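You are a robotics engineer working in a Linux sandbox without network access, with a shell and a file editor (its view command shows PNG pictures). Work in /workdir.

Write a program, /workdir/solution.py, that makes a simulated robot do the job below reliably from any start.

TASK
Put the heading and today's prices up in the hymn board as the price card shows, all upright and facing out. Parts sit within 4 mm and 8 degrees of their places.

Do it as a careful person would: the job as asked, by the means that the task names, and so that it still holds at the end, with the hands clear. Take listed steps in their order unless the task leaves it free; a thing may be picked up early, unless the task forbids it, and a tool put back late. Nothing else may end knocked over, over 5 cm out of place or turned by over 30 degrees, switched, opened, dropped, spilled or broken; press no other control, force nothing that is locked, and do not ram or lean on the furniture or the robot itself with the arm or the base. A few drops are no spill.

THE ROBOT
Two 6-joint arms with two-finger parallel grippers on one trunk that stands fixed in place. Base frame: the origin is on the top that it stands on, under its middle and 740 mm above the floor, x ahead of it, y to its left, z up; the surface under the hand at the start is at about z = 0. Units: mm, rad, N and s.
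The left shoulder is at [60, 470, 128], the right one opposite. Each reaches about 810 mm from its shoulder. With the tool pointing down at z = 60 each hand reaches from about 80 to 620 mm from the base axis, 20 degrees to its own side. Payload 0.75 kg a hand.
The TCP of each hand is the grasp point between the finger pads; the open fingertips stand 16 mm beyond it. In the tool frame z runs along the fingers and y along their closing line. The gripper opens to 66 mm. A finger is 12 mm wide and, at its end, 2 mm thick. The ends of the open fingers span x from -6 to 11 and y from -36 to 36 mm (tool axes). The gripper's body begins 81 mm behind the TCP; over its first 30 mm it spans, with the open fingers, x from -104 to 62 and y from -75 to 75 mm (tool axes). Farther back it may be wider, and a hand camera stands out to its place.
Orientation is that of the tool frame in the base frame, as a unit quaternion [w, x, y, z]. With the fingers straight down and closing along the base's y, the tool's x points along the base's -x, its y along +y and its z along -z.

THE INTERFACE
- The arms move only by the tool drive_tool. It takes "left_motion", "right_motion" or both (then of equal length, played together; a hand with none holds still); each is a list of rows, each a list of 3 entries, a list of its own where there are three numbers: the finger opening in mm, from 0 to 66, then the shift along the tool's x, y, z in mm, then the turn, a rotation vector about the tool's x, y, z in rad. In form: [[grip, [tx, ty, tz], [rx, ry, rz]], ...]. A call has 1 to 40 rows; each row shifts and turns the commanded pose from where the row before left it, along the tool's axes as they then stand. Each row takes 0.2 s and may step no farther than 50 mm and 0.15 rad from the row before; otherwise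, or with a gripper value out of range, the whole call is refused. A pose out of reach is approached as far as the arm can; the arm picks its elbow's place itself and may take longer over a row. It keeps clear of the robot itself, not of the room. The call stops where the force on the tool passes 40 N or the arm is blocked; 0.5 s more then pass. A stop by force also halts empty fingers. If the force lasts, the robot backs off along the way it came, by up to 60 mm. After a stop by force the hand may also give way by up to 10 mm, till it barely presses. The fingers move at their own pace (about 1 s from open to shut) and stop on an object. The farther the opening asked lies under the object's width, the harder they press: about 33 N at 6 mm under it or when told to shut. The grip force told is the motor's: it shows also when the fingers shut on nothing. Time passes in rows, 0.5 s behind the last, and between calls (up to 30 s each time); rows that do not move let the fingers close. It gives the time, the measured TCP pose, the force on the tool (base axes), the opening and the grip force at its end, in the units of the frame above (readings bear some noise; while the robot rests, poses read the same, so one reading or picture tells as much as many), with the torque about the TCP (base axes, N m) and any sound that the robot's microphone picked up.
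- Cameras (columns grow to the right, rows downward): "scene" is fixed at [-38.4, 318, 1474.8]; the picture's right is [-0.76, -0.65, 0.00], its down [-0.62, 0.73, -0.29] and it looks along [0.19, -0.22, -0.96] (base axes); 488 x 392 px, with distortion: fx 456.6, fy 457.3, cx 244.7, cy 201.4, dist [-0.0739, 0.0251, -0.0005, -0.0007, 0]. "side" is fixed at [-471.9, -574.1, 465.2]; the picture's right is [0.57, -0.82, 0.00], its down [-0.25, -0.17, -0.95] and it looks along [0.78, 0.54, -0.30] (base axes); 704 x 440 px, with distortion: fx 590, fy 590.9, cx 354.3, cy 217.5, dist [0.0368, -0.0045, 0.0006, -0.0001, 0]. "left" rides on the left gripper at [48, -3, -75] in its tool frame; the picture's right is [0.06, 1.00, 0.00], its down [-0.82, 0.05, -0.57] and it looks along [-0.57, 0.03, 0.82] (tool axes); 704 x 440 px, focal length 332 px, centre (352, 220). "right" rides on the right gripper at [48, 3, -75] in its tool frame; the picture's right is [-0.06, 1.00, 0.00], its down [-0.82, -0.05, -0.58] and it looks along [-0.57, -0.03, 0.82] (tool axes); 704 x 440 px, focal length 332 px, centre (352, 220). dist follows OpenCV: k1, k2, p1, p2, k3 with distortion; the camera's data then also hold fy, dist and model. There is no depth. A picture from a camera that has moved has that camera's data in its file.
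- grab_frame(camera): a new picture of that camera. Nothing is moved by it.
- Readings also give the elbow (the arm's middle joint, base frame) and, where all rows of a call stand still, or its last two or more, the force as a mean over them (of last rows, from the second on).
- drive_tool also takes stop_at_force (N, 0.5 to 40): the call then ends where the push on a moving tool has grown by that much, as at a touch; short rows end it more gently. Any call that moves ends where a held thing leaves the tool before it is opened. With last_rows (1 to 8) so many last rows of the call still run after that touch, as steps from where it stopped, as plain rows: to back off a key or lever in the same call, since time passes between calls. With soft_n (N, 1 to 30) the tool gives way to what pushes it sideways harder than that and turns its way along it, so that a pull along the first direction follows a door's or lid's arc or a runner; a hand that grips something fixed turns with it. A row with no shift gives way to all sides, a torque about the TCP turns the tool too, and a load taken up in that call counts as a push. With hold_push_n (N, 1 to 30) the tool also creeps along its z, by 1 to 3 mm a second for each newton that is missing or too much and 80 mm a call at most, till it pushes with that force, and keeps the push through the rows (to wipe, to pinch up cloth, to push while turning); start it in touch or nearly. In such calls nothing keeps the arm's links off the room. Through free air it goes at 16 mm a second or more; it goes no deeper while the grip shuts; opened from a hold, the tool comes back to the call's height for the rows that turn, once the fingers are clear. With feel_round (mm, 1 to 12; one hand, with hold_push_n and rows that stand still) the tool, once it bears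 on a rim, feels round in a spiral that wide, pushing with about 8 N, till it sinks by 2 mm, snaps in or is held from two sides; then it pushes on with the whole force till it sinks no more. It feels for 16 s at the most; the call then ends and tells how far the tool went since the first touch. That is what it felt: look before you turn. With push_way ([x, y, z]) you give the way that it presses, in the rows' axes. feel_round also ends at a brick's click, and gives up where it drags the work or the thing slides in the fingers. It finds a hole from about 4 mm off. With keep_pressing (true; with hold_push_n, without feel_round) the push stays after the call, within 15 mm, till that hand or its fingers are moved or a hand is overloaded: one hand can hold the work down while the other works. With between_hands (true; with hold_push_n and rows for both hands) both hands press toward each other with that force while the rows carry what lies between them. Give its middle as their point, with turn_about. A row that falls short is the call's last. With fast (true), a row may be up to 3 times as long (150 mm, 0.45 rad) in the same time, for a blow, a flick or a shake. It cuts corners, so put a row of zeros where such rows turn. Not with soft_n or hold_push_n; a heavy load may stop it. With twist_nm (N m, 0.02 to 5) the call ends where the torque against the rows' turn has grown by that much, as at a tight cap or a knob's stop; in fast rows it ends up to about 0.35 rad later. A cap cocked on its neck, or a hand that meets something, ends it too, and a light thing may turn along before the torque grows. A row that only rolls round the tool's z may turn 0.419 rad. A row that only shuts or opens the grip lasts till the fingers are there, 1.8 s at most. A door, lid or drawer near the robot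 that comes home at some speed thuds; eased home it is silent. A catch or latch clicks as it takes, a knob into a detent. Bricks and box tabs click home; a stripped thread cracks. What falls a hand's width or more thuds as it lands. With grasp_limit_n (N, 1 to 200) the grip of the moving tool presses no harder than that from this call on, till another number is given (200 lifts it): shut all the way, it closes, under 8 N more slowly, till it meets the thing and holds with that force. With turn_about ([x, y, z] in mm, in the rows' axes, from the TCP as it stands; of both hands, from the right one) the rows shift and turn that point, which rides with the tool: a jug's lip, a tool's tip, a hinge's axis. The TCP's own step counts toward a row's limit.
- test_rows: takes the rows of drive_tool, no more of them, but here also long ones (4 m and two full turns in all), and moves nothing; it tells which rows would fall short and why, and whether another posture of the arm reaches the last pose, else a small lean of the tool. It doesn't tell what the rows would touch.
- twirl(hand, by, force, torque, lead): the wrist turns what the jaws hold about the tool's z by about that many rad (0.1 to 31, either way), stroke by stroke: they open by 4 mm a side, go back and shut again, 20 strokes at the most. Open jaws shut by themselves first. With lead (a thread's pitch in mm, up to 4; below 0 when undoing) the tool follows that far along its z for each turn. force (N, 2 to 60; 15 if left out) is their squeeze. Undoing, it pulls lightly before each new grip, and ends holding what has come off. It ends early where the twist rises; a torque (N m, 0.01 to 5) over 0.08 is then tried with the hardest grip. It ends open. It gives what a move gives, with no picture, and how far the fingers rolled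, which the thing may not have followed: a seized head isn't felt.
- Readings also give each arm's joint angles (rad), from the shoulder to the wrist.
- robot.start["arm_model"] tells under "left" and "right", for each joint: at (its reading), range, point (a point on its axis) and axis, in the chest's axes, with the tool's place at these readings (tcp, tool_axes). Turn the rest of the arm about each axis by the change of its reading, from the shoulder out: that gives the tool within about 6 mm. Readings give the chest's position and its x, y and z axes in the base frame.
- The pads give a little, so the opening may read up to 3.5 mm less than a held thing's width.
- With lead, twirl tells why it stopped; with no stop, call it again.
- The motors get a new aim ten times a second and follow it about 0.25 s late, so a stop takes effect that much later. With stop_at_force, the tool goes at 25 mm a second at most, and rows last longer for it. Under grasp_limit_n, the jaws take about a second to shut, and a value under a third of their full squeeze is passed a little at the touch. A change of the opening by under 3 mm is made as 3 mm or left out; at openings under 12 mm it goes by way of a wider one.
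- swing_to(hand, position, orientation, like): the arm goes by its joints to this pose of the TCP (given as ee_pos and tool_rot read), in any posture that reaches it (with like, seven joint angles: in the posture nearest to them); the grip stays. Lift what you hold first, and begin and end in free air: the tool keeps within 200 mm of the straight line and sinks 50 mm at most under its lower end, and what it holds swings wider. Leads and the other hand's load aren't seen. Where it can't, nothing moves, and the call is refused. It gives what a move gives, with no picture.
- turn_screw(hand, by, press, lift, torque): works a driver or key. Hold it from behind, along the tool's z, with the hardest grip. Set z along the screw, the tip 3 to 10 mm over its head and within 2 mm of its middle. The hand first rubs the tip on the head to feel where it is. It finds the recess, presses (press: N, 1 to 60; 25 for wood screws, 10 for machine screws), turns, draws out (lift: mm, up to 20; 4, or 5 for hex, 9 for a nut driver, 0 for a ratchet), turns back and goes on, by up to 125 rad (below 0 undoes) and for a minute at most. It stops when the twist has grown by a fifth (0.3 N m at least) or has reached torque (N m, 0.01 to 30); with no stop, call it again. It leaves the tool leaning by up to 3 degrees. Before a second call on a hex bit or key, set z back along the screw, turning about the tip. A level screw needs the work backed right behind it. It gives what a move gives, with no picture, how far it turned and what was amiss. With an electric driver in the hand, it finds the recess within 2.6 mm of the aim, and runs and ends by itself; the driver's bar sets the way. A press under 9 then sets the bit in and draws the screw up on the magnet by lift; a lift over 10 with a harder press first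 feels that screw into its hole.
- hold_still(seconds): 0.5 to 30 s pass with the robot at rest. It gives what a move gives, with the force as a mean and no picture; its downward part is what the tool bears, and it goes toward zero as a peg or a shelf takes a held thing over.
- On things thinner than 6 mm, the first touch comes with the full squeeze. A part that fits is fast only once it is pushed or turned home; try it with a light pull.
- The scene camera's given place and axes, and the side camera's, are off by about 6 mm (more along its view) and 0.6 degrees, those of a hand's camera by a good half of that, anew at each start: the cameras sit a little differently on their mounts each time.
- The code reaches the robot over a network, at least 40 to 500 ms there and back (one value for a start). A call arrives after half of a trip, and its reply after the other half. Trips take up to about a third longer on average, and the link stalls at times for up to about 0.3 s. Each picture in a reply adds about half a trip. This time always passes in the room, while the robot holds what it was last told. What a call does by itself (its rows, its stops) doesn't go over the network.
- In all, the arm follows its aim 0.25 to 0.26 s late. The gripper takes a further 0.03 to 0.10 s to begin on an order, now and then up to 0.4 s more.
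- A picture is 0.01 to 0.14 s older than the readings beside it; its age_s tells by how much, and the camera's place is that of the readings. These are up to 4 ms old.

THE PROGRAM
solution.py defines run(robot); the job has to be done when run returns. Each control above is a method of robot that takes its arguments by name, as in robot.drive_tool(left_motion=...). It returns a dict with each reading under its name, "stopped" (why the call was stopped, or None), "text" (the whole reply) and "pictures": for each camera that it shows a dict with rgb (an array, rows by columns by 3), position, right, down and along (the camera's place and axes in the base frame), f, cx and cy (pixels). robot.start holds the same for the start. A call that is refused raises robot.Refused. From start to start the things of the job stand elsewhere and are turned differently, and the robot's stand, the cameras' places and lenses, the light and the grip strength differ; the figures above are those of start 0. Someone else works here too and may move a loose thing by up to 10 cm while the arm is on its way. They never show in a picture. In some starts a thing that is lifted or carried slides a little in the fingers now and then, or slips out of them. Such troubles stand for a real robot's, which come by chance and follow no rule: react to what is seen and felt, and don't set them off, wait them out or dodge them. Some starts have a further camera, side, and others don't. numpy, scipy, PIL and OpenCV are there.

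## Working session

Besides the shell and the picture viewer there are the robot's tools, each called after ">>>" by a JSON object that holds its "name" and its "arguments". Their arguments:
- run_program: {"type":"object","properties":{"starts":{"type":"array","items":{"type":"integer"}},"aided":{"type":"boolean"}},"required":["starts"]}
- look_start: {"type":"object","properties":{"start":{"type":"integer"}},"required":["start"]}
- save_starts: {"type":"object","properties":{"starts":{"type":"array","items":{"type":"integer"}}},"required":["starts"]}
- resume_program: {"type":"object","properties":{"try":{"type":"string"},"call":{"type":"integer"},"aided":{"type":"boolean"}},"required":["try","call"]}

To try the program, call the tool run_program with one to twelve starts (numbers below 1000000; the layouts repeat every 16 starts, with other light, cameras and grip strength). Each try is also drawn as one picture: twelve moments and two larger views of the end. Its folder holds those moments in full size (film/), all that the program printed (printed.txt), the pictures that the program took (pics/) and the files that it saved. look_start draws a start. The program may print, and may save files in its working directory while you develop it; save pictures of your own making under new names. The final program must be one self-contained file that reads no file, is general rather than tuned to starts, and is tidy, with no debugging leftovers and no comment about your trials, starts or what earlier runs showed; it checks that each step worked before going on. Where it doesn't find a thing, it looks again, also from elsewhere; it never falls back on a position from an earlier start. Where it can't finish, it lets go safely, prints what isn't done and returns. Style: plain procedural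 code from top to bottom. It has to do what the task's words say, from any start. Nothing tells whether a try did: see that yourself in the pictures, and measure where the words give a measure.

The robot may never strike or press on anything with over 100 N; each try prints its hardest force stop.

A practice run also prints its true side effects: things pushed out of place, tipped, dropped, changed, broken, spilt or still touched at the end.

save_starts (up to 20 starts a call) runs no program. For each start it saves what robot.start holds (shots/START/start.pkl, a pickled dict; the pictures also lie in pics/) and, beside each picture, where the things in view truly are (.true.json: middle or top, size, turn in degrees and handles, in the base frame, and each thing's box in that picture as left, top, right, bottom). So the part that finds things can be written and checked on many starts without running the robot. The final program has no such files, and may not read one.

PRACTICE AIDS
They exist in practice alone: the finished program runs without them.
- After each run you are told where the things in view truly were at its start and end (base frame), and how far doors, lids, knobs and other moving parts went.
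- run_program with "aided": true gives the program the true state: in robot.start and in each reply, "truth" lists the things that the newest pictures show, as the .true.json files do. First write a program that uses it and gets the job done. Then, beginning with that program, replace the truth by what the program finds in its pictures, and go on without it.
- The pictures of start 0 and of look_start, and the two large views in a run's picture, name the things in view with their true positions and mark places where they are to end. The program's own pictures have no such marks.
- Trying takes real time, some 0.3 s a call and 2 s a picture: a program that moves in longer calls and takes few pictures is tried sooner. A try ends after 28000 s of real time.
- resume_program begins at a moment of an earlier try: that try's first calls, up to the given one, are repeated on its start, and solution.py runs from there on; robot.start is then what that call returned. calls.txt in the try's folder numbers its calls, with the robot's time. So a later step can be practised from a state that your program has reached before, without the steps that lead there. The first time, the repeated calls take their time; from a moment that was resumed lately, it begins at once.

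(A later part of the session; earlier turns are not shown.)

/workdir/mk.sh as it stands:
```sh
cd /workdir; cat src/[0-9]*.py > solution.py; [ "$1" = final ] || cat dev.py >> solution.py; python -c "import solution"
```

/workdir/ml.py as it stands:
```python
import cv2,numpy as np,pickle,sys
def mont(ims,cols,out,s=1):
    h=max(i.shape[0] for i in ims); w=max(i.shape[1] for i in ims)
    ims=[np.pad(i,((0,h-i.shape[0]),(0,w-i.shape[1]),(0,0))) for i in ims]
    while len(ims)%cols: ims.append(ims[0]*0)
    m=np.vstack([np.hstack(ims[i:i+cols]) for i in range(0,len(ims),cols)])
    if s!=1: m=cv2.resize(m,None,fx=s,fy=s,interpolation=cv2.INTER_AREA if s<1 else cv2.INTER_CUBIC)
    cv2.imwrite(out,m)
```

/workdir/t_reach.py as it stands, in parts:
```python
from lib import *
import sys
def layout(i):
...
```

```bash
cd /workdir && cat src/4_reading.py src/5_survey.py && cat dev.py dev_drop.py
```

```text
# ---------------------------------------------------------------- reading the card and the plates

def writing(shot, camera, points, hidden_by=()):
    """The light writing on a dark face, given as a grid of points: its picture and its outline. None where it doesn't show."""
    pixels = project(shot.picture, camera, points)
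    eye = camera[:3, 3]
    covered = first_hit(hidden_by, eye, points.reshape(-1, 3) - eye).reshape(points.shape[:2]) < 1
    if (sample(shot.free, pixels) < 0.9).mean() + covered.mean() > 0.04:
        return None
    grey = np.where(covered, 0, sample(blur(shot.picture["rgb"].mean(2), 0.6), pixels))
    dark, light = np.percentile(grey, [35, 98])
    ink = np.clip((grey - dark) / max(light - dark, 12) * 1.6 - 0.3, 0, 1)
    _, labels, stats, _ = cv2.connectedComponentsWithStats(np.uint8(ink > 0.4))
    strokes = np.uint8(np.isin(labels, 1 + np.flatnonzero(stats[1:, cv2.CC_STAT_HEIGHT] > 0.15 * len(ink))))
    if strokes.mean() < 0.02:
        return None
    lines = []
    for contour in cv2.findContours(strokes, cv2.RETR_LIST, cv2.CHAIN_APPROX_NONE)[0]:
        corners = points[contour[::5, 0, 1], contour[::5, 0, 0]]
        lines += [line(a, b, np.cross([0, 1, 0], b - a), weight=0.3) for a, b in zip(corners, corners[1:])]
    left, top, width, height = cv2.boundingRect(strokes)
    return SimpleNamespace(ink=ink[top:top + height, left:left + width], lines=lines)


def face_writing(rack, slot, arm, shot):
    half, top = {"tile": (17, 62), "slat": (58.5, 58), "heading": (78, 54)}[slot.kind]
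    points = np.stack(np.broadcast_arrays(np.arange(-half, half, 0.5), -THICKNESS / 2, np.arange(top, 16, -0.5)[:, None]), -1)
    to_plate = inv(slot.frame)
    return writing(shot, to_plate @ camera_in(rack, arm, shot, arm.state), points,
                   [moved(body, to_plate) for body in plates_in(rack, slot)])


def cell_writing(card, row, column, arm, shot):
    (left, right), (low, high) = CARD_COLUMNS[column], CARD_ROWS[row]
    points = on_card(np.arange(left + 4, right - 4, 0.5), np.arange(high - 3, low + 3, -0.5)[:, None])
    return writing(shot, camera_in(card, arm, shot, arm.state), points)


def unlikeness(one, other, width):
    """How much two writings differ, with their columns free to stretch a little."""
    columns = []
    for ink in (one.ink, other.ink):
        image = blur(cv2.resize(np.float32(ink), (width, 20), interpolation=cv2.INTER_AREA), 1.0)
        columns.append((image - image.mean()).T / image.std())
    cost = ((columns[0][:, None] - columns[1][None]) ** 2).mean(2)
    total = np.full((width + 1, width + 1), np.inf)
    total[0, 0] = 0
    for i in range(width):
        for j in range(max(0, i - width // 12), min(width, i + width // 12 + 1)):
            total[i + 1, j + 1] = cost[i, j] + min(total[i, j], total[i, j + 1] + 0.2, total[i + 1, j] + 0.2)
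    return total[-1, -1] / width


def mismatch(source, slot):
    """Under 1 where the plate in a rack's slot shows what the card wants for a slot of the board."""
    if source.kind != slot.kind or source.writing is None:
        return 10.0
    if slot.kind == "heading":
        return 0.0
    width, limit = (96, 0.85) if slot.kind == "slat" else (18, 0.4)
    return unlikeness(slot.wanted, source.writing, width) / limit


# ---------------------------------------------------------------- looking round

def hand_turn(azimuth, tilt):
    """A hand pointing down, its camera on the front side of a thing or turned from there, leaning back by tilt."""
    down = pose_from([0, 0, 0], np.c_[[0, -1, 0], [-1, 0, 0], [0, 0, -1]])
    return pose(turn=[0, 0, np.radians(azimuth)]) @ down @ pose(turn=[0, -np.radians(tilt), 0])


def view_pose(arm, frame, azimuth, elevation, distance):
    """The tool's pose at which its camera sees a frame's origin above the fingertips."""
    aim = arm.lens[:3, 3] + distance * np.array([-np.sin(np.radians(17)), 0, np.cos(np.radians(17))])
    return frame @ hand_turn(azimuth, 73 - elevation) @ pose(-aim)


def park(job, arm, outside=False):
    """Take an arm out of the way, beside its shoulder. It first rises from what it is close to."""
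    if clearance(obstacles(job, arm), carried_points(arm), tool_pose(arm)) < 7:
        with suppress(NoWay):
            glide(job, arm, [pose([0, 0, 30]) @ tool_pose(arm)], 3, False)
    (x, y, z), azimuth = ((20, 700, 330), -80) if outside else ((15, 235, 290), 80)
    travel(job, arm, pose([x, arm.side * y, z]) @ hand_turn(90 + arm.side * azimuth, 12))


def find_things(job):
    """Clear the scene camera's view and find all things in it."""
    for arm in job.arms:
        raised, reached = joints_for(arm, pose([0, 0, 35]) @ arm.read, arm.joints)
        swing(job, arm, raised if reached else arm.joints - [0, 0.07, 0, 0, 0, 0])
    look_round(job, afresh=True)
    missing = [thing.name for thing in job.things]
    for outside in (False, True, False):
        for arm in job.arms:
            park(job, arm, outside)
        found = look_round(job, afresh=True)
        missing = [name for name in missing if name not in found]
        if not missing:
            return
    raise Trouble("the scene camera doesn't show the " + " or the ".join(missing))


def look_from(job, arm, frame, views, skip=0):
    """A shot from the first of these views of a frame that the arm can go to; after failures, from a later one."""
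    room, points = obstacles(job, arm), carried_points(arm)
    targets = [view_pose(arm, frame, *view) for view in views]
    targets = [target for target in targets if clearance(room, points, target) > 25 and joints_for(arm, target)[1]]
    skip = 2 * (skip + job.failures)
    for target in targets[skip:] + targets[:skip]:
        with suppress(NoWay):
            travel(job, arm, target, [25])
            return take_shot(job, arm)
    raise NoWay(f"the {arm.hand} arm has no way to a good view")


def learn_arm(job, arm):
    """Calibrate an arm and its camera on the board."""
    frame = thing_pose(job.board, arm.state) @ pose([-arm.side * 70, -20, 90])
    shots = []
    for azimuth, elevations in ((90, (58, 50, 42)), (55, (55, 48, 40)), (75, (42, 35)), (105, (50, 42)), (35, (55, 45))):
        with suppress(NoWay):
            shots.append(look_from(job, arm, frame, grid([-arm.side * azimuth], elevations, [300, 270, 240, 330])))
        if len(shots) >= 3 and calibrate_camera(arm, shots):
            break
    else:
        raise Trouble(f"the {arm.hand} camera doesn't show the fingers")
    if job.board.name in look_round(job):
        raise Trouble("the board has been moved")
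    if sum(track(job.board, arm, shot, 60) for shot in shots) < 2:
        raise Trouble(f"the {arm.hand} camera doesn't show the board")


FACE_VIEWS = sorted(grid([0, -20, 20, -40, 40, -55, 55], [52, 60, 68, 75], [210, 260]).tolist(),
                    key=lambda view: view[2] / np.cos(np.radians(view[0])) / np.cos(np.radians(view[1])))
WATCH_VIEWS = sorted(grid([25, 35, 45, 55, 65], [25, 35, 45, 55], [300, 340]).tolist(),
                     key=lambda view: view[2] ** 2 / np.cos(np.radians(view[0])) / np.cos(np.radians(view[1])) ** 2)
CARD_VIEWS = grid([0, 20, -20, 40, -40], [50, 60, 40, 68], [280, 320, 240])


def locate(job, arm, thing, shot):
    """Follow a thing in a shot, with a search round its place where that is needed."""
    if thing.name not in arm.seen:
        found = thing.name not in look_round(job) and track(thing, arm, shot, 60)
    else:
        found = track(thing, arm, shot) or (thing.name not in look_round(job) and track(thing, arm, shot, 20))
    if not found:
        raise Trouble(f"the {thing.name} isn't where it was")


def sight(job, arm, thing):
    """Look at a thing from afar, unless the arm's camera has seen it where it stands."""
    if thing.name not in arm.seen:
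        frame = thing_pose(thing, arm.state) @ pose([0, 0, 90 if thing is job.board else 40])
        views = grid(-arm.side * np.array([60, 30, 90, 0]), [55, 65, 45], [290, 250, 210])
        locate(job, arm, thing, look_from(job, arm, frame, views))


def read_rack(job, arm, rack):
    """Look at the faces of the plates in a rack, row by row from the back."""
    for slot in rack.slots:
        slot.writing = None
    for slot in sorted(rack.slots, key=lambda slot: (-slot.frame[1, 3], abs(slot.frame[0, 3]))):
        for attempt in range(4):
            if slot.writing is not None:
                break
            frame = thing_pose(rack, arm.state) @ slot.frame @ pose([0, 0, 38])
            shot = look_from(job, arm, frame, FACE_VIEWS, attempt)
            locate(job, arm, rack, shot)
            for other in rack.slots:
                if other.writing is None and other.frame[1, 3] == slot.frame[1, 3]:
                    other.writing = face_writing(rack, other, arm, shot)


def read_card(job, arm):
    """Note with each of the board's price slots what the card shows for it."""
    for row, (low, high) in enumerate(CARD_ROWS):
        slots = job.board.slots[3 * row:3 * row + 3]
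        for attempt in range(4):
            frame = thing_pose(job.card, arm.state) @ pose(on_card(-15, (low + high) / 2 + 20))
            shot = look_from(job, arm, frame, CARD_VIEWS, attempt)
            locate(job, arm, job.card, shot)
            for column, slot in enumerate(slots):
                slot.wanted = cell_writing(job.card, row, column, arm, shot)
            if all(slot.wanted is not None for slot in slots):
                break
        else:
            raise Trouble("the price card can't be read")


def choose_plates(job, arm, rack):
    """Pairs of a plate in the rack and its slot in the board, from the lowest row up."""
    if job.failures:
        read_card(job, job.arms[1])
    read_rack(job, arm, rack)
    kinds = {source.kind for source in rack.slots}
    slots = [slot for slot in job.board.slots if slot.kind in kinds]
    cost = np.array([[mismatch(source, slot) for source in rack.slots] for slot in slots])
    pairs = [(rack.slots[j], slots[i]) for i, j in zip(*linear_sum_assignment(cost)) if cost[i, j] < 1]
    if len(pairs) < len(slots) and job.failures < RETRIES:
        raise Trouble(f"the {rack.name} doesn't show all that the card asks for")
    return pairs


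# ================= development hooks
import pickle as _pickle, time as _time, traceback as _tb
np.set_printoptions(linewidth=200, suppress=True, precision=1)
_LOG = []
_FITS = []
_OUT = open('dev.txt', 'w')
def _p(*a):
    print(*a, file=_OUT, flush=True)
def _snap(job):
    import copy
    return copy.deepcopy({k: v for k, v in vars(job).items() if k != 'robot'})
def _wrap(name, after, before=None):
    inner = globals()[name]
    def outer(*a, **k):
        memo = before(*a, **k) if before else None
        r = inner(*a, **k)
        after(r, memo, *a, **k)
        return r
    outer.__name__ = name
    globals()[name] = outer
_wrap('fit_edges', lambda r, m, *a, **k: _FITS.append(r))
def _tb4(thing, arm, shot, span=0):
    _FITS.clear()
    return camera_in(thing, arm, shot, arm.state) @ inv(eye_pose(arm, arm.state)), _snap(_JOB[0])
def _taf(r, m, thing, arm, shot, span=0):
    f = max(_FITS, key=lambda e: e.count * e.share ** 3)
    after = camera_in(thing, arm, shot, arm.state) @ inv(eye_pose(arm, arm.state))
    job = _JOB[0]
    ok, enc = cv2.imencode('.png', shot.picture['rgb'])
    _p('  track#%d' % len(_LOG), arm.hand, thing.name, span, r, 'share %.2f n %d sur %.1f' % (f.share, f.count, getattr(f, 'surprise', -1)), 'at', after[:3, 3], 'jump', after[:3, 3] - m[0][:3, 3], np.degrees(turn_of(after[:3, :3] @ m[0][:3, :3].T)))
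    if arm.held: _p('   ', _truth_rel(job, arm))
    _LOG.append(dict(before=m[1], state=arm.state.copy(), thing=[t.name for t in job.things].index(thing.name), arm=int(arm.side < 0), png=enc, picture={k: v for k, v in shot.picture.items() if k != 'rgb'}, joints=shot.joints, opening=getattr(shot, 'opening', arm.opening), ok=r, truth=_TRUTH.get('now')))
_wrap('track', _taf, _tb4)
_wrap('calibrate_camera', lambda r, m, arm, shots: _p('calib', arm.hand, r, arm.eye[:3, 3] - arm.lens[:3, 3], len(shots), '%.2f' % _FITS[-1].share, arm.lens[:3, 3]))
_SC = []
_wrap('scan', lambda r, m, *a: _SC.append(r[0]))
_wrap('find_in_scene', lambda r, m, thing, p, f, anywhere: (r is not None or _SC[-1] > _SC[-2] + .03) and _p('scene', thing.name, None if r is None else r * [1, 1, 57.3], '%.2f %.2f' % tuple(_SC[-2:]), 'call', _CALLS[0]))
_SEEN = {}
def _watch(T):
    for t in T:
        if t['name'] in ('hymn board', 'number rack', 'slat rack', 'price card'):
            o = _SEEN.get(t['name'], t)
            if np.linalg.norm(np.subtract(o['centre'], t['centre'])) > 8: _p('MOVED', t['name'], o['centre'], o['yaw'], t['centre'], t['yaw'], 'call', _CALLS[0])
            _SEEN[t['name']] = t
_print = print
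def print(*a, **k):
    _print(*a, **k)
    if 'file' not in k: _print('PRINT', *a, file=_OUT, flush=True)
def _daf(r, m, job, arm, path, free=True):
    _p('    drive', arm.hand, len(path), 'miss mm', forward(arm, arm.joints)[:3, 3] - forward(arm, path[-1])[:3, 3], 'mrad', 1000 * (arm.joints - path[-1]), 'way', arm.way.astype(int), 'F', _FORCE.get(arm.hand), 'op', arm.opening, 'call', _CALLS[0])
_wrap('drive', _daf)
_wrap('swing', lambda r, m, job, arm, j: _p('    swing', arm.hand, 'moved', arm.read[:3, 3] - m, 'mrad', 1000 * (arm.joints - j), 'way', arm.way.astype(int)), lambda job, arm, j: arm.read[:3, 3].copy())
_wrap('route', lambda r, m, job, arm, *a, **k: _p('    route', r is not None, '%.1fs' % (_time.process_time() - m)) if r is None or _time.process_time() - m > 1.5 else 0, lambda *a, **k: _time.process_time())
_wrap('choose_grasp', lambda r, m, job, arm, rack, source, slot: r is not None and source and _p('== PLATE', source.kind, source.frame[:2, 3], '->', slot.frame[:3, 3], 'tilt %.0f depth %.0f' % (np.degrees(np.arccos(-r[2, 2])), PLATE_SIZE[source.kind][1] - r[2, 3]), 'call', _CALLS[0]))
def _truth_rel(job, arm):
    T = _TRUTH.get('now') or []
    b = [t for t in T if t['name'] == 'hymn board']
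    if b: _TRUTH['board'] = b[0]
    b = _TRUTH.get('board')
    if not b or not arm.held: return ''
    B = pose([*b['centre'][:2], 0], [0, 0, np.radians(b['yaw'])])
    est = inv(thing_pose(job.board, arm.state)) @ tool_pose(arm) @ arm.in_hand @ pose([0, 0, PLATE_SIZE[arm.held][1] / 2])
    c = [(np.linalg.norm(apply(inv(B), t['centre']) - est[:3, 3]), k) for k, t in enumerate(T)]
    d, k = min(c)
    return 'HELD %s true-est %s yaw %.0f tilt %s' % (T[k]['name'], apply(inv(B), T[k]['centre']) - est[:3, 3], T[k]['yaw'] - b['yaw'] - np.degrees(turn_of(est[:3, :3])[2]), T[k].get('tilt')) if d < 25 else 'HELD not seen'
def note(what, job, arm, slot):
    c = apply(inv(slot_pose(arm, job.board, slot)) @ tool_pose(arm), lower_corners(arm)) - [[-arm.side * PLATE_SIZE[arm.held][0] / 2, 0, SLOT_DEPTH], [arm.side * PLATE_SIZE[arm.held][0] / 2, 0, SLOT_DEPTH]]
    _p('   NOTE', what, c[0], c[1], 'F', thing_pose(job.board, arm.state)[:3, :3].T @ _FORCE[arm.hand])
def _fh4(*a):
    _FITS.clear()
    return _snap(_JOB[0])
def _true_plate(expected, kind):
    T = _TRUTH.get('now') or []
    b = [t for t in T if t['name'] == 'hymn board']
    if b: _TRUTH['board'] = b[0]
    b = _TRUTH.get('board')
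    if not b: return ''
    B = pose([*b['centre'][:2], 0], [0, 0, np.radians(b['yaw'])])
    est = apply(expected, [0, 0, PLATE_SIZE[kind][1] / 2])
    d, k = min((np.linalg.norm(apply(inv(B), t['centre']) - est), k) for k, t in enumerate(T))
    return '%s true-est %s tilt %s/%.1f' % (T[k]['name'], apply(inv(B), T[k]['centre']) - est, T[k].get('tilt'), np.degrees(np.arccos(expected[2, 2]))) if d < 30 else 'not seen'
_KIND = [None]
_wrap('watch_plate', lambda *a: 0, lambda job, arm, slot, e: _KIND.__setitem__(0, slot.kind))
def _fhaf(r, m, lines, shot, camera, expected, others):
    kind = _KIND[0]
    f = max(_FITS, key=lambda e: e.count * e.share ** 2); job = _JOB[0]
    ok, enc = cv2.imencode('.png', shot.picture['rgb'])
    _p('  plate#%d' % len(_LOG), r is not None, 'share %.2f n %d' % (f.share, f.count), f.change[[0, 2]], '%.1f' % np.degrees(f.change[4]), _true_plate(expected if r is None else r, kind))
    _LOG.append(dict(before=m, thing=-1, kind=kind, lines=lines, camera=camera, expected=expected, others=others, found=r, free=cv2.imencode('.png', np.uint8(shot.free))[1], png=enc, picture={k: v for k, v in shot.picture.items() if k != 'rgb'}, truth=_TRUTH.get('now')))
_wrap('find_plate', _fhaf, _fh4)
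_CALLS = [0]
_FORCE = {}
_STEP = [None, None, 0]
_wrap('lower_in', lambda *a: _STEP.__setitem__(0, None), lambda job, arm, thing, slot, back: _STEP.__setitem__(slice(0, 3), [thing, slot, 0]))
def _gaf(r, m, job, arm, targets, step=10, free=True):
    if _STEP[0] is job.board and step == 2 and arm.held:
        note(['corner', 'end', 'upright', 'down', 'relax'][_STEP[2]], job, arm, _STEP[1]); _STEP[2] += 1
_wrap('glide', _gaf)
_wrap('linear_sum_assignment', lambda r, m, cost: _p('MATCH', ' '.join('%d:%.2f/%.2f' % (j, cost[i, j], min(c for k, c in enumerate(cost[i]) if k != j and (len(cost) < 6 or {k, j} != {0, 7}))) for i, j in zip(*r))))
_wrap('look_into', lambda r, m, job, arm, slot: _p('PRINT look_into', None if r is None else difference(slot.frame, r)), lambda job, arm, slot: _KIND.__setitem__(0, slot.kind))
_wrap('settle', lambda r, m, job, arm, target, points, tol: _p('   SETTLE', arm.held, _CALLS[0] - m, '%.2f' % (np.linalg.norm((apply(tool_pose(arm), points) - apply(target, points)) * [1, 1, 0.4], axis=1).max() / tol)), lambda *a: _CALLS[0])
def _near(job, arm, P, kind):
    """true - estimated centre of a plate whose pose is given in the arm's world, in the plate's axes"""
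    job.robot.grab_frame(camera='scene')
    T = _TRUTH['now']; b = [t for t in T if t['name'] == 'hymn board']
    if b: _TRUTH['board'] = b[0]
    b = _TRUTH['board']; B = pose([*b['centre'][:2], 0], [0, 0, np.radians(b['yaw'])])
    W = B @ inv(thing_pose(job.board, arm.state)) @ P @ pose([0, 0, PLATE_SIZE[kind][1] / 2])
    d, k = min((np.linalg.norm(t['centre'] - W[:3, 3]), k) for k, t in enumerate(T))
    return '%s e%s tilt %s/%.0f' % (T[k]['name'][-11:], apply(inv(W), T[k]['centre']).round(), T[k].get('tilt'), np.degrees(np.arccos(W[2, 2]))) if d < 60 else 'not seen'
_PF = []
_wrap('fit_plate', lambda r, m, *a: _PF.append(r))
_DROPS = []
def _ffaf(r, m, job, arm, thing, slot, spot):
    f = max(_PF, key=lambda f: f[1] - f[2]) if _PF else (None, 0, 0)
    _p('PRINT found', thing.name, 'g%d b%d' % f[1:], None if r is None else 'at %s up %.1f %s' % (apply(r, [0, 0, 32]).round(), -r[2, 1], _near(job, arm, thing_pose(thing, arm.state) @ r, slot.kind)), 'call', _CALLS[0])
    _DROPS.append(dict(job=_snap(job), arm=int(arm.side < 0), rack=job.things.index(thing), slot=[s is slot for s in job.board.slots].index(True), found=r, truth=_TRUTH['now'], **_VIEWS))
    _pickle.dump(_DROPS, open('drops.pkl', 'wb'))
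_VIEWS = {}
_wrap('rough_plate', lambda r, m, kind, views, spot, *a: _VIEWS.update(centre=spot, views=[dict(png=cv2.imencode('.png', s.picture['rgb'])[1], picture={k: v for k, v in s.picture.items() if k != 'rgb'}, camera=c, joints=s.joints) for s, c in views]))
_wrap('find_fallen', _ffaf, lambda *a: _PF.clear())
_wrap('take_up', lambda r, m, job, arm, thing, way: _p('PRINT taken', inv(arm.in_hand)[:3, 3].round(), inv(arm.in_hand)[:3, 2], 'op', arm.opening, _near(job, arm, tool_pose(arm) @ arm.in_hand, arm.held), 'call', _CALLS[0]))
_IN = [None]
def _sg4(job, arm, opening):
    if _IN[0] is not None and arm is not _IN[0][0] and opening == 0:
        g = _IN[0][0]
        _p('PRINT  meet giver', _near(job, g, tool_pose(g) @ g.in_hand, g.held), '| taker', _near(job, arm, tool_pose(arm) @ inv(_IN[0][1]), g.held), 'call', _CALLS[0])
_wrap('set_grip', lambda r, m, job, arm, o: _p('    grip', arm.hand, o, arm.opening, 'F', _FORCE.get(arm.hand), 'call', _CALLS[0]), _sg4)
def _hoaf(r, m, job, giver, grasp):
    _IN[0] = None; t = other_arm(job, giver)
    _p('PRINT  passed', grasp[:3, 3], grasp[:3, 2], _near(job, t, tool_pose(t) @ t.in_hand, t.held), 'call', _CALLS[0])
_wrap('hand_over', _hoaf, lambda job, giver, grasp: _IN.__setitem__(0, (giver, grasp)))
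_wrap('draw_back', lambda *a: 0, lambda *a: _IN.__setitem__(0, None))
_JOB = []
_wrap('new_job', lambda r, m, *a: _JOB.append(r))
_TRUTH = {}
class _Robot:
    def __init__(self, robot):
        self._r = robot; self.start = robot.start; self.Refused = robot.Refused
    def __getattr__(self, name):
        def call(**k):
            _CALLS[0] += 1
            try: r = getattr(self._r, name)(**k)
            except self.Refused as e:
                _p('    !! REFUSED', name, _CALLS[0], e, k if name == 'swing_to' else ''); raise
            extra = [l for l in r.get('text', '').split('\n') if not l.startswith(('left', 'right', 'time_s', 'chest', 'truth', 'head'))]
            if r.get('stopped') or (extra and name != 'grab_frame'): _p('    !!', name, _CALLS[0], r.get('stopped'), extra)
            _FORCE.update({h: np.array(r[h + '_wrist_force']) for h in ('left', 'right') if h + '_wrist_force' in r})
            t = r.get('truth')
            if t: _TRUTH['now'] = t['things'] if isinstance(t, dict) else t; _watch(_TRUTH['now'])
            return r
        return call
_run = run
def run(robot):
    try:
        _run(_Robot(robot))
    except Exception:
        _p(_tb.format_exc()); print(_tb.format_exc()[-200:])
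    _p('cpu', _time.process_time())
    _pickle.dump(_LOG, open('log.pkl', 'wb'))

# ---- dev only: induced drops
_RNG = np.random.default_rng()
_DROP = dict(plan=set(), n=0, at=None, slots=[])
def _dplan(r, m, job, arm, rack, source, slot):
    if not any(slot is s for s in _DROP['slots']):
        _DROP['slots'].append(slot)
        _DROP['at'] = _RNG.uniform(*DROP_WAY) if len(_DROP['slots']) in _DROP['plan'] else None
        _DROP['way'] = 0
_wrap('choose_grasp', _dplan)
_send0 = send
def send(job, arm, commands):
    if not arm.held or _DROP['at'] is None:
        return _send0(job, arm, commands)
    ways = _DROP['way'] + np.cumsum([np.linalg.norm(a[:3, 3] - b[:3, 3]) for a, b in zip([arm.command] + commands, commands)])
    if ways[-1] < _DROP['at']:
        _DROP['way'] = ways[-1]
        return _send0(job, arm, commands)
    k = int(np.argmax(ways >= _DROP['at'])); _p('PRINT DROP', arm.held, 'way %.0f' % _DROP['at']); _DROP['at'] = None
    rows = []
    for i, command in enumerate((commands + commands[-1:] * 4)[:k + 4]):
        step = difference(arm.command, command); arm.command = command
        rows.append([13.0 if i >= k else 0.0, step[:3].tolist(), step[3:].tolist()])
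    note_motion(job, job.robot.drive_tool(**{arm.hand + '_motion': rows[-40:]}))
    _send0(job, arm, [arm.command] * 2)
```

```bash
cd /workdir && cat src/3_vision.py
```

```text
# ---------------------------------------------------------------- pictures and edges

def camera_pose(picture):
    return pose_from(picture["position"], np.c_[picture["right"], picture["down"], picture["along"]])


def project(picture, camera, points):
    """Pixels of points, with NaN for those behind the camera."""
    local = apply(inv(camera), points)
    flat = local[..., :2] / np.where(local[..., 2:] > 10, local[..., 2:], np.nan)
    if "dist" in picture:
        k1, k2, p1, p2, k3 = picture["dist"]
        x, y = flat[..., 0], flat[..., 1]
        r2 = x * x + y * y
        radial = 1 + r2 * (k1 + r2 * (k2 + r2 * k3))
        flat = np.stack([x * radial + 2 * p1 * x * y + p2 * (r2 + 2 * x * x),
                         y * radial + p1 * (r2 + 2 * y * y) + 2 * p2 * x * y], -1)
    return flat * [picture["f"], picture.get("fy", picture["f"])] + [picture["cx"] - 0.5, picture["cy"] - 0.5]


def rays_through(picture, camera, pixels):
    flat = (pixels - [picture["cx"] - 0.5, picture["cy"] - 0.5]) / picture["f"]
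    return np.c_[flat, np.ones(len(flat))] @ camera[:3, :3].T


def sample(image, pixels, outside=0.0):
    pixels = np.nan_to_num(pixels, nan=-9.0)
    return map_coordinates(image, [pixels[..., 1], pixels[..., 0]], order=1, cval=outside)


def blur(image, sigma):
    return cv2.GaussianBlur(np.asarray(image, np.float32), (0, 0), sigma)


def finger_corners(opening):
    return [(FINGER_OUTLINE + [0, opening / 2, 0]) * [1, s, 1] for s in (-1, 1)]


def free_area(arm, picture):
    """1 where a hand camera's picture isn't covered by the fingers."""
    height, width = picture["rgb"].shape[:2]
    covered = np.zeros((height, width), np.uint8)
    for border, corners in zip((0, width), finger_corners(arm.opening)):
        outer, heel, top, low, inner = project(picture, arm.eye, corners)
        shoulder = heel + (outer - heel) * 35 / (outer - heel)[1]
        foot = low + (inner - low) * (height - low[1]) / (inner - low)[1]
        outline = [top, heel, shoulder, (border, shoulder[1]), (border, height), foot, low]
        cv2.fillPoly(covered, [np.int32(outline)], 1)
    return 1.0 - cv2.dilate(covered, np.ones((11, 11)))


def new_shot(arm, picture):
    """A hand camera's picture, with its red part brought to an even brightness."""
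    red = picture["rgb"][..., 0].astype(float)
    red = blur(220 * (red / max(60, np.percentile(red, 92))) ** 1.5, 0.7)
    return SimpleNamespace(picture=picture, red=red, free=free_area(arm, picture), joints=arm.joints.copy())


def take_shot(job, arm):
    return new_shot(arm, job.robot.grab_frame(camera=arm.hand)["pictures"][arm.hand])


def masked(shot, camera, points):
    """The shot without what lies within these points' outline."""
    pixels = project(shot.picture, camera, points)
    outline = cv2.convexHull(np.int32(np.rint(pixels[np.isfinite(pixels[:, 0])])))
    return SimpleNamespace(**{**vars(shot), "free": cv2.fillConvexPoly(shot.free.copy(), outline, 0)})


def silhouette(body, eye, weight):
    """The edges of a dark solid that form its outline as seen from a point."""
    facing = body.planes @ np.r_[eye, 1] > 0
    middle = body.points.mean(0)
    return [line(body.points[a], body.points[b], middle - body.points[a], True, weight)
            for a, b, one, other in body.edges if facing[one] != facing[other]]


def edge_points(picture, camera, lines):
    """Points along the lines, with their pixels and the normals towards the dark side."""
    lines = np.array(lines)
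    along = lines[:, 3:6] - lines[:, :3]
    length = np.linalg.norm(along, axis=1)
    counts = np.where(length < 4.5, 1, np.maximum(3, length // 3.5)).astype(int)
    which = np.repeat(np.arange(len(lines)), counts)
    part = np.concatenate([(np.arange(count) + 0.5) / count for count in counts])
    points = lines[which, :3] + along[which] * part[:, None]
    pixels = project(picture, camera, points)
    tangent = project(picture, camera, points + 1e-3 * along[which]) - pixels
    normals = tangent[:, ::-1] * [-1, 1] / (np.linalg.norm(tangent, axis=1)[:, None] + 1e-12)
    darker = project(picture, camera, points + 1e-3 * lines[which, 6:9]) - pixels
    normals *= np.sign((darker * normals).sum(1))[:, None]
    return SimpleNamespace(points=points, pixels=pixels, normals=normals,
                           signed=lines[which, 9] > 0, weight=lines[which, 10])


def only(edges, keep):
    return SimpleNamespace(**{name: values[keep] for name, values in vars(edges).items()})


def visible_edges(shot, camera, lines, light, dark):
    """The edge points that show in a shot: not hidden, and with no dark solid beside them."""
    edges = edge_points(shot.picture, camera, lines)
    eye = camera[:3, 3]
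    beside = [edges.pixels + reach * edges.normals for reach in (-4, 4)]
    edges = only(edges, (sample(shot.free, beside[0]) > 0.9) & (sample(shot.free, beside[1]) > 0.9))
    rays = edges.points - eye
    keep = first_hit(light + dark, eye, rays) > 1 - 0.3 / np.linalg.norm(rays, axis=1)
    for reach in (2.5, 6):
        rays = rays_through(shot.picture, camera, edges.pixels - reach * edges.normals)
        keep &= first_hit(dark, eye, rays) >= first_hit(light, eye, rays)
    return only(edges, keep)


def edge_offsets(image, edges, reach):
    """How far along its normal each edge point's edge lies in the image, and whether one was found."""
    steps = np.arange(-reach - 1, reach + 1.01, 0.5)
    profile = sample(image, edges.pixels[:, None] + edges.normals[:, None] * steps[:, None], np.nan)
    fall = profile[:, :-2] - profile[:, 2:]
    fall = np.nan_to_num(np.where(edges.signed[:, None], fall, np.abs(fall)))
    peaks = fall * (fall == maximum_filter(fall, (1, 3)))
    best = (peaks * np.exp(-0.6 * (steps[1:-1] / reach) ** 2))[:, 1:-1].argmax(1) + 1
    rows = np.arange(len(best))
    before, peak, after = fall[rows, best - 1], fall[rows, best], fall[rows, best + 1]
    offsets = steps[1:-1][best] + 0.25 * np.clip((after - before) / (2 * peak - before - after + 1e-6), -1, 1)
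    least = np.where(edges.signed, np.clip(0.15 * np.nan_to_num(profile).max(1), 2, 5), 3)
    return offsets, peaks[rows, best] > least


def edge_rates(picture, camera, edges):
    """How the edge points move along their normals as the camera shifts and turns."""
    local = apply(inv(camera), edges.points)
    slope = picture["f"] * np.c_[edges.normals, -(edges.normals * local[:, :2]).sum(1) / local[:, 2]] / local[:, 2:]
    return np.c_[-slope, np.cross(slope, local)]


def fit_edges(shot, camera_at, edges_at, covariance, change, reaches):
    """Fit a state's change, whose prior has this covariance, to the edges in a shot."""
    prior = np.linalg.inv(covariance)
    for reach in reaches:
        camera = camera_at(change)
        edges = edges_at(camera)
        offsets, found = edge_offsets(shot.red, edges, reach)
        found &= edges.signed | (reach < 6)
        if found.sum() < 6:
            return SimpleNamespace(change=change, covariance=covariance, share=0.0, count=0, surprise=0.0)
        motion = np.array([difference(camera, camera_at(change + 1e-4 * unit)) for unit in np.eye(len(change))]).T / 1e-4
        rates = edge_rates(shot.picture, camera, edges) @ motion
        step = np.zeros(len(change))
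        for _ in range(6):
            miss = offsets - rates @ step
            weight = found * edges.weight / (1 + (miss / max(0.7, reach / 4)) ** 2) / max(1, reach / 3) ** 2
            information = prior + rates.T @ (rates * weight[:, None])
            step = np.linalg.solve(information, rates.T @ (weight * offsets) - prior @ change)
        change = change + step
    good = found & (np.abs(offsets - rates @ step) < 1.5)
    lit = np.clip(sample(shot.red, edges.pixels - 2.5 * edges.normals) / 50, 0.4, 1)
    return SimpleNamespace(change=change, covariance=np.linalg.inv(information), count=good.sum(),
                           share=edges.weight @ good / (edges.weight @ np.maximum(edges.signed * lit, good) + 1e-6),
                           surprise=np.sqrt(change @ prior @ change))


def darkening(image, sigma):
    """The image's slope towards the dark, as two pictures."""
    smooth = blur(np.log(image + 20), sigma)
    return [-cv2.Sobel(smooth, cv2.CV_32F, *order) * sigma / 3 for order in ((1, 0), (0, 1))]


def edge_match(slopes, pixels, normals):
    """How well each of several sets of pixels lies on edges with these normals."""
    height, width = slopes[0].shape
    inside = (pixels > 0).all(-1) & (pixels < [width - 1, height - 1]).all(-1)
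    columns, rows = np.moveaxis(np.where(inside[..., None], pixels + 0.5, 0).astype(int), -1, 0)
    fall = slopes[0][rows, columns] * normals[:, 0] + slopes[1][rows, columns] * normals[:, 1]
    return (np.clip(fall, -0.1, 0.5) * inside).sum(-1)


def calibrate_camera(arm, shots):
    """Find how a hand's camera sits on its mount from the open fingers' outline."""
    picture = shots[0].picture
    shot = SimpleNamespace(picture=picture, red=np.mean([each.red for each in shots], 0))
    lines = []
    for s, (outer, heel, top, low, inner) in zip((-1, 1), finger_corners(arm.opening)):
        lines += [line(heel + 0.1 * (outer - heel), heel + 0.7 * (outer - heel), [-1, 0, -1]),
                  line(top + 0.15 * (low - top), top + 0.85 * (low - top), [0, s, 0], weight=2.0),
                  line(low + 0.1 * (inner - low), low + 0.9 * (inner - low), [0, s, 0])]
    edges = edge_points(picture, arm.lens, lines)
    shifts = grid(np.arange(-9, 9, 0.5), np.arange(-9, 9, 0.5), np.arange(-16, 16, 1.0))
    match = edge_match(darkening(shot.red, 1.5), project(picture, arm.lens, edges.points - shifts[:, None]), edges.normals)
    fit = fit_edges(shot, lambda shift: pose(shift) @ arm.lens, lambda camera: edge_points(picture, camera, lines),
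                    25 * np.eye(3), shifts[match.argmax()], (4, 3, 2))
    if fit.share > 0.7:
        arm.eye = pose(fit.change) @ arm.lens
    return fit.share > 0.7


# ---------------------------------------------------------------- following things with a hand's camera

def eye_pose(arm, state):
    """The camera on the tool. The fingers' outline leaves a small turn about the fingertips open."""
    return pose([0, 0, 12], state[6:9]) @ pose([0, 0, -12]) @ arm.eye


def camera_in(thing, arm, shot, state):
    tool = forward(arm, shot.joints + state[:6])
    return inv(thing_pose(thing, state)) @ tool @ eye_pose(arm, state)


def thing_edges(thing, arm, shot, camera):
    dark = plates_in(thing)
    weight = 0.1 if thing.name == "hymn board" else 0.6
    lines = list(thing.lines) + [each for body in dark for each in silhouette(body, camera[:3, 3], weight)]
    if thing.behind:
        shift = inv(thing_pose(thing, arm.state)) @ thing_pose(thing.behind, arm.state)
        dark += [moved(body, shift) for body in thing.behind.solids]
    if arm.held:
        dark.append(moved(PLATES[arm.held], camera @ inv(arm.eye) @ arm.in_hand))
    return visible_edges(shot, camera, lines, thing.solids, dark)


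def likely_cameras(thing, arm, shot, camera, span):
    """Camera poses that bring the thing's edges onto the picture's, for it lying up to span mm off."""
    edges = thing_edges(thing, arm, shot, camera)
    edges = only(edges, np.flatnonzero(edges.signed)[::max(1, edges.signed.sum() // 200)])
    if len(edges.points) < 10:
        return []
    middle = edges.points.mean(0)
    steps = np.arange(-span, span, np.linalg.norm(middle - camera[:3, 3]) / 110)
    shifts = grid(steps, steps, [0])
    yaws = np.radians(np.arange(-12, 12.1, 2))
    slopes = [slope * shot.free for slope in darkening(shot.red, 2.0)]
    turns = [pose(middle, [0, 0, yaw]) @ pose(-middle) for yaw in yaws]
    match = np.array([edge_match(slopes, project(shot.picture, camera, apply(turn, edges.points) + shifts[:, None]),
                                 edges.normals) for turn in turns])
    cube = match.reshape(len(yaws), len(steps), len(steps))
    peaks = np.flatnonzero(cube == maximum_filter(cube, 5))
    best = peaks[np.argsort(-match.ravel()[peaks])[:6]]
    return [inv(pose(shifts[k % len(shifts)]) @ turns[k // len(shifts)]) @ camera for k in best]


def track(thing, arm, shot, span=0):
    """Update the filter from a shot of a thing; with a span, search that far for it first."""
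    index = np.r_[:9, thing.index]
    covariance = arm.covariance[np.ix_(index, index)]

    def camera_at(change):
        state = arm.state.copy()
        state[index] += change
        return camera_in(thing, arm, shot, state)

    def fit_from(change, reaches):
        return fit_edges(shot, camera_at, lambda camera: thing_edges(thing, arm, shot, camera), covariance, change, reaches)

    fits = [fit_from(np.zeros(12), (12, 8, 5, 3, 2))]
    if span:
        camera = camera_at(np.zeros(12))
        motion = np.array([difference(camera, camera_at(1e-4 * unit)) for unit in np.eye(12)]).T / 1e-4
        gain = covariance @ motion.T @ np.linalg.inv(motion @ covariance @ motion.T + np.diag([0.01] * 3 + [1e-7] * 3))
        fits += [fit_from(gain @ difference(camera, other), (18, 13, 9, 5, 3, 2))
                 for other in likely_cameras(thing, arm, shot, camera, span)]
    fits = [fit for fit in fits if fit.share > 0.7 and fit.count > 25 and fit.surprise < 6 + fit.count / 200]
    if not fits:
        return False
    fit = max(fits, key=lambda fit: fit.count * fit.share ** 3)
    spread = arm.covariance[:, index] @ np.linalg.inv(covariance)
    arm.state += spread @ fit.change
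    arm.covariance += spread @ (fit.covariance - covariance) @ spread.T
    arm.seen.add(thing.name)
    thing.confirmed = True
    return True


def find_plate(lines, shot, camera, expected, hidden_by):
    """The pose of a plate with this writing that lies near the expected pose, in the same plane, or None."""
    def edges_at(seen_from):
        return visible_edges(shot, seen_from, lines, [moved(body, seen_from @ inv(camera)) for body in hidden_by], [])

    def plate_at(change):
        return expected @ pose(middle + change[:3], change[3:]) @ pose(-middle)

    edges = edge_points(shot.picture, inv(expected) @ camera, lines[::1 + len(lines) // 150])
    middle = edges.points.mean(0)
    slopes = [slope * shot.free for slope in darkening(shot.red, 1.2)]
    across, down, turns = np.arange(-24, 25, 1.5), np.arange(-54, 19, 1.5), np.radians(np.arange(-21, 22, 3))
    shifts = grid(across, [0], down)
    match = np.array([edge_match(slopes, project(shot.picture, inv(expected) @ camera,
                                                 (edges.points - middle) @ rot([0, turn, 0]).T + middle + shifts[:, None]),
                                 edges.normals) for turn in turns])
    cube = match.reshape(len(turns), len(across), len(down))
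    peaks = np.flatnonzero(cube == maximum_filter(cube, 3))
    starts = [np.r_[shifts[k % len(shifts)], 0, turns[k // len(shifts)], 0] for k in peaks[np.argsort(-match.ravel()[peaks])[:4]]]
    fits = [fit_edges(shot, lambda change: inv(plate_at(change)) @ camera, edges_at,
                      np.diag([10, 0.1, 10, 0.002, 0.1, 0.002]) ** 2, start, (3, 2, 2)) for start in [np.zeros(6)] + starts]
    fit = max(fits, key=lambda fit: fit.count * fit.share ** 2)
    return plate_at(fit.change) if fit.share > 0.7 and fit.count > max(12, len(lines) / 5) else None


# ---------------------------------------------------------------- finding things with the scene camera

def ring(half_u, half_v, z, centre_v=0):
    return np.r_[grid([-half_u, half_u], np.linspace(-half_v, half_v, 14) + centre_v, [z]),
                 grid(np.linspace(-half_u, half_u, 14), [centre_v - half_v, centre_v + half_v], [z])]


def scene_pattern(thing):
    """Triples of a feature's name, points that have it and points that lack it."""
    if thing.name == "price card":
        margin = np.r_[grid([-195, -180, 180, 195], np.arange(20, 290, 30)), grid(np.arange(-160, 161, 40), [292])]
        panel = np.r_[grid([-160, 160], np.arange(27, 210, 30)), grid(np.arange(-140, 141, 35), [21, 82, 142, 202])]
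        around = np.r_[grid([-225, 225], np.arange(20, 290, 30)), grid(np.arange(-200, 201, 40), [-20])]
        return [("white", on_card(*margin.T), on_card(*np.r_[panel, around].T))]
    marks, gaps = [], []
    for slot in thing.slots:
        half = PLATE_SIZE[slot.kind][0] / 2 - 5
        across = np.linspace(-half, half, int(half / 8) + 2)
        marks.append(apply(slot.frame, grid(across, [0], [32, 56] if slot.filled else [SLOT_DEPTH])))
        gaps.append(apply(slot.frame, grid(across, [-11, 11, 20, 30], [SLOT_DEPTH])))
    marks, gaps = np.concatenate(marks), np.concatenate(gaps)
    if thing.name == "hymn board":
        treads = np.concatenate([grid(np.linspace(-138, 138, 12), [v + 4, v + 28], [z])
                                 for v, z in zip(TREAD_FRONT, TREAD_Z)])
        return [("dark", marks, gaps), ("brown", treads, ring(170, 105, 0))]
    half_u, half_v = thing.solids[0].points.max(0)[:2]
    return [("dark", marks, np.r_[gaps, ring(half_u, half_v, 18), ring(half_u + 15, half_v + 15, 0)])]


def scene_features(job, picture):
    """Pictures of how dark, brown and white the scene is beside the table, with the arms left out."""
    camera = camera_pose(picture)
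    rgb = blur(picture["rgb"], 0.7) + 1
    table = project(picture, camera, grid(np.arange(50, 600, 20), np.arange(-450, 451, 20), [0]))
    colours = np.array([sample(rgb[..., k], table) for k in range(3)]).T
    rgb /= np.median(colours[colours[:, 0] >= np.percentile(colours[:, 0], 60)], 0)
    features = {"dark": np.clip(1.6 * (0.8 - rgb[..., 0]), 0, 1),
                "brown": np.clip((0.96 - rgb[..., 1] / rgb[..., 0]) / 0.12, 0, 1) * (rgb[..., 0] > 0.3),
                "white": np.clip((rgb[..., 2] / rgb[..., 0] - 1.1) / 0.4, 0, 1) * np.clip(5 * rgb[..., 0] - 3, 0, 1)}
    covered = np.zeros(rgb.shape[:2], np.uint8)
    for arm in job.arms:
        tool, _, points = links(arm, arm.joints)
        chain = np.r_[points, [apply(tool, [0, 0, -60])]]
        for a, b in zip(chain, chain[1:]):
            ends = np.int32(project(picture, camera, [a, b]))
            cv2.line(covered, tuple(ends[0]), tuple(ends[1]), 1, int(90 * picture["f"] / np.linalg.norm(a - camera[:3, 3])))
    return {name: np.where(covered, np.nan, image).astype(np.float32) for name, image in features.items()}


def scan(thing, picture, features, middle, xs, ys, yaws):
    """The best match of a thing's pattern over a grid of places, and that place."""
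    camera = camera_pose(picture)
    pitch, margin = xs[1] - xs[0], int(300 / (xs[1] - xs[0]))
    plane = grid(*[values[0] + pitch * np.arange(-margin, len(values) + margin) for values in (xs, ys)])
    eye = apply(inv(pose([*middle[:2], 0], [0, 0, middle[2]])), camera[:3, 3])
    layers, scores = {}, np.zeros((len(yaws), len(xs), len(ys)), np.float32)
    for name, marks, gaps in scene_pattern(thing):
        gaps = gaps[first_hit(plates_in(thing) + thing.solids[4:], eye, gaps - eye) > 0.999]
        for points, sign in ((marks, 1), (gaps, -1)):
            for z in set(points[:, 2]):
                if (name, z) not in layers:
                    seen = sample(features[name], project(picture, camera, np.c_[plane, np.full(len(plane), z)]), np.nan)
                    layers[name, z] = np.nan_to_num(seen, nan=0.2).reshape(len(xs) + 2 * margin, -1)
            for score, yaw in zip(scores, yaws):
                cells = np.rint(apply(pose(turn=[0, 0, yaw]), points)[:, :2] / pitch).astype(int) + margin
                total = sum(layers[name, z][i:i + len(xs), j:j + len(ys)] for (i, j), z in zip(cells, points[:, 2]))
                score += total * (sign / len(points))
    k, i, j = np.unravel_index(scores.argmax(), scores.shape)
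    return scores.max() / len(scene_pattern(thing)), np.array([xs[i], ys[j], yaws[k]])


def scan_near(thing, picture, features, place, shift, pitch, turn, step):
    near = np.arange(-shift, shift + 0.1, pitch)
    return scan(thing, picture, features, place, place[0] + near, place[1] + near,
                place[2] + np.radians(np.arange(-turn, turn + 0.1, step)))


def find_in_scene(thing, picture, features, anywhere):
    """A thing's place in the scene picture: anywhere, or else a nearby one that beats its old place. Or None."""
    if anywhere:
        side = {"slat rack": 1, "number rack": -1}.get(thing.name, 0)
        xs, ys = np.arange(40, 720, 5.0), np.arange(-600 if side < 1 else -50, 600 if side > -1 else 50, 5.0)
        _, place = scan(thing, picture, features, [300, 300 * side, -np.pi / 2], xs, ys, np.radians(np.arange(-150, -29, 4)))
        least = 0.2
    else:
        _, place = scan_near(thing, picture, features, thing.scene_place, 120, 5, 32, 4)
        least = max(0.15, scan_near(thing, picture, features, thing.scene_place, 7.5, 2.5, 3, 1.5)[0]) + 0.15
    score, place = scan_near(thing, picture, features, place, 15, 2.5, 6, 1)
    return place if score > least else None


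def look_round(job, afresh=False):
    """Put what the scene camera shows at a new place into the filters, and tell which things those are.

    Afresh, it searches the whole table for what no hand camera has confirmed.
    """
    picture = job.robot.grab_frame(camera="scene")["pictures"]["scene"]
    features, news = scene_features(job, picture), []
    for thing in job.things:
        place = find_in_scene(thing, picture, features, afresh and not thing.confirmed)
        if place is None:
            continue
        thing.scene_place, thing.confirmed = place, False
        news.append(thing.name)
        for arm in job.arms:
            arm.seen.discard(thing.name)
            arm.state[thing.index] = place
            arm.covariance[thing.index, :] = arm.covariance[:, thing.index] = 0
            arm.covariance[thing.index, thing.index] = [18.0 ** 2, 18.0 ** 2, 0.05 ** 2]
    return news


def new_job(robot):
    job = SimpleNamespace(robot=robot, arms=[new_arm(robot.start, "left"), new_arm(robot.start, "right")], failures=0)
    job.board = board_model(9)
    job.slats = rack_model("slat rack", 12, (200, 230), [("slat", 0, v) for v in (-100, -50, 0, 50)] + [("heading", 0, 100)])
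    job.tiles = rack_model("number rack", 15, (190, 160), [("tile", u, v) for v in (-60, 0, 60) for u in (-60, 0, 60)])
    job.slats.behind = job.tiles.behind = job.board
    job.card = card_model(18)
    job.things = [job.board, job.slats, job.tiles, job.card]
    job.fixed = [solid(grid([-900, 900], [-900, 900], [-100, 0])), solid(grid([-52, 52], [-52, 52], [0, 65])),
                 solid(np.r_[grid([-40, 40], [-36, 36], [65, 100]), grid([-240, -175], [-30, 30], [700])])]
    job.fixed += [solid(grid([-20, 140], arm.points[0, 1] + [-80, 80], [0, 20])) for arm in job.arms]
    job.fixed += [solid(grid([10, 110], arm.points[0, 1] + [-50, 50], [0, 160])) for arm in job.arms]
    return job
```

```bash
cd /workdir && sed -i 's/^import sys$/import sys, glob as _g/' t_reach.py && sh mk.sh final && cat lib.py | head -40 && (OMP_NUM_THREADS=1 timeout 500 python t_reach.py 0 8 > /tmp/r0.txt 2>&1 & OMP_NUM_THREADS=1 timeout 500 python t_reach.py 1 8 > /tmp/r1.txt 2>&1; wait; cat /tmp/r0.txt /tmp/r1.txt)
```

```text
import glob as _g
exec(''.join(open(f).read() for f in sorted(_g.glob('/workdir/src/[0-9]*.py'))))
import pickle,json,time
from ml import mont
np.set_printoptions(linewidth=200,suppress=True,precision=2)
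def things(i):
    T={}
    for f in _g.glob(f'/workdir/shots/{i}/pics/*.true.json'):
        for t in json.load(open(f))['things']: T[t['name']]=t
    return T
def truth_places(T):
    f=lambda t:np.array([*t['centre'][:2],np.radians(t['yaw'])])
    o=[f(T['hymn board']),f(T['doughnut slat']),f(T['number zero tile'])]
    if 'price card' in T: c=f(T['price card']); c[:2]+=(rot([0,0,c[2]])@[0,-96.5,0])[:2]; o.append(c)
    return o
def overlay(job,thing,arm,shot,s=1):
    im=cv2.resize(shot.picture['rgb'][:,:,::-1],None,fx=s,fy=s,interpolation=cv2.INTER_CUBIC).copy()
    e=thing_edges(thing,arm,shot,camera_in(thing,arm,shot,arm.state)); off,f=edge_offsets(shot.red,e,2)
    for x,o,ok,sg in zip(e.pixels,off,f,e.signed): cv2.circle(im,tuple(int(v) for v in((x+.5)*s-.5)*16),14,((0,255,0) if sg else (255,255,0)) if ok and abs(o)<1.5 else (0,0,255),-1,cv2.LINE_AA,4)
    return im
def load(run):
    return pickle.load(open(f'/workdir/runs/{run}/log.pkl','rb'))
def restore(l):
    import copy
    job=SimpleNamespace(**copy.deepcopy(l['before'])); arm=job.arms[l['arm']]; th=job.things[l['thing']]
    p=dict(l['picture'],rgb=cv2.imdecode(l['png'],1))
    arm.joints=l['joints']; return job,th,arm,new_shot(arm,p)
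def show(run,ks,cols=2,out='/workdir/v/m.png',s=1):
    L=load(run); ims=[]
    for k in ks:
        job,th,arm,shot=restore(L[k]); arm.state=L[k]['state']; im=overlay(job,th,arm,shot); cv2.putText(im,str(k),(5,430),0,.7,(255,255,255),2); ims.append(im)
    mont(ims,cols,out,s)
def held_img(l,in_hand=None,x0=250,x1=450,s=1.4):
    job,th,arm,shot=restore(l)
    im=cv2.resize(np.uint8(255*(shot.picture['rgb'][:,:,::-1]/255)**.6),None,fx=s,fy=s)
    cam=inv(l['in_hand'] if in_hand is None else in_hand)@eye_pose(arm,arm.state)
    e=edge_points(shot.picture,cam,silhouette(PLATES[arm.held],cam[:3,3],1)); e=only(e,sample(shot.free,e.pixels)>.9); off,f=edge_offsets(shot.red,e,2)
    for x,o,ok in zip(e.pixels,off,f): cv2.circle(im,tuple(int(v) for v in((x+.5)*s-.5)*16),20,(0,255,0) if ok and abs(o)<1.5 else (0,0,255),-1,cv2.LINE_AA,4)
    return im[:,int(x0*s):int(x1*s)].copy()
def plate_shot(l):
0 [178.  -6.] [-69. -54.] -90 ['--', '35', '5', '5', '25']
0 [154.  22.] [-93. -26.] -90 ['--', '5', '5', '5', '15']
2 [169.  54.] [-95.   9.] -91 ['--', '15', '5', '5', '10']
8 [394. -37.] [85. 22.] -94 ['5', '20', '5', '30', '--']
8 [361. -84.] [ 52. -25.] -94 ['5', '5', '5', '30', '--']
8 [387. -76.] [ 78. -17.] -94 ['5', '10', '5', '30', '--']
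14 [161.  -3.] [-88.   0.] -92 ['--', '25', '5', '5', '25']
7 of 32
1 [155. -56.] [-98.  -7.] -94 ['5', '5', '--', '5', '35']
1 [338. -70.] [ 85. -21.] -94 ['5', '25', '5', '25', '--']
3 [414.  79.] [76. 19.] -88 ['20', '--', '5', '5', '45']
5 [187.  58.] [-56. -37.] -99 ['--', '15', '5', '5', '15']
5 [195.  65.] [-48. -30.] -99 ['--', '20', '5', '5', '15']
9 [168.  52.] [-90.  -3.] -94 ['--', '10', '5', '5', '10']
15 [385. 104.] [88. 45.] -85 ['20', '--', '5', '5', '35']
7 of 32
```

```bash
cd /workdir && grep -H MOVED runs/*/dev.txt runs/*/*/dev.txt 2>/dev/null | sed 's/runs\///' | awk '{print}' | cut -c1-150 | sort -u -k2 | head -50; ls runs | tail -5; ls runs/$(ls runs | tail -1)
```

```text
025_start103/dev.txt:MOVED hymn board [188.0, 108.0, 111.0] -83.0 [264.0, 94.0, 111.0] -86.0 call 15
011_start5/dev.txt:MOVED hymn board [243.0, 95.0, 111.0] -99.0 [336.0, 67.0, 111.0] -100.0 call 4
028_start124/dev.txt:MOVED hymn board [282.0, -44.0, 111.0] -84.0 [308.0, -87.0, 111.0] -87.0 call 15
020_start26/dev.txt:MOVED hymn board [283.0, -64.0, 111.0] -91.0 [324.0, -21.0, 111.0] -89.0 call 12
020_start86/dev.txt:MOVED hymn board [286.0, 38.0, 111.0] -87.0 [186.0, 54.0, 111.0] -90.0 call 12
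014_start22/dev.txt:MOVED hymn board [286.0, 38.0, 111.0] -87.0 [240.0, 54.0, 111.0] -86.0 call 9
032_start136/dev.txt:MOVED hymn board [309.0, -59.0, 111.0] -94.0 [369.0, -73.0, 111.0] -94.0 call 15
026_start155/dev.txt:MOVED hymn board [330.0, 52.0, 111.0] -81.0 [376.0, -15.0, 111.0] -82.0 call 9
012_start3/dev.txt:MOVED hymn board [338.0, 60.0, 111.0] -88.0 [239.0, 74.0, 111.0] -88.0 call 11
010_start3/dev.txt:MOVED hymn board [338.0, 60.0, 111.0] -88.0 [266.0, 31.0, 111.0] -88.0 call 7
028_start127/dev.txt:MOVED slat rack [352.0, 380.0, 9.0] -81.0 [358.0, 371.0, 9.0] -83.0 call 433
031_start133
032_start134
032_start135
032_start136
032_start137
calls.txt
dev.txt
drops.pkl
film
film.png
log.pkl
pics
printed.txt
solution.py
```

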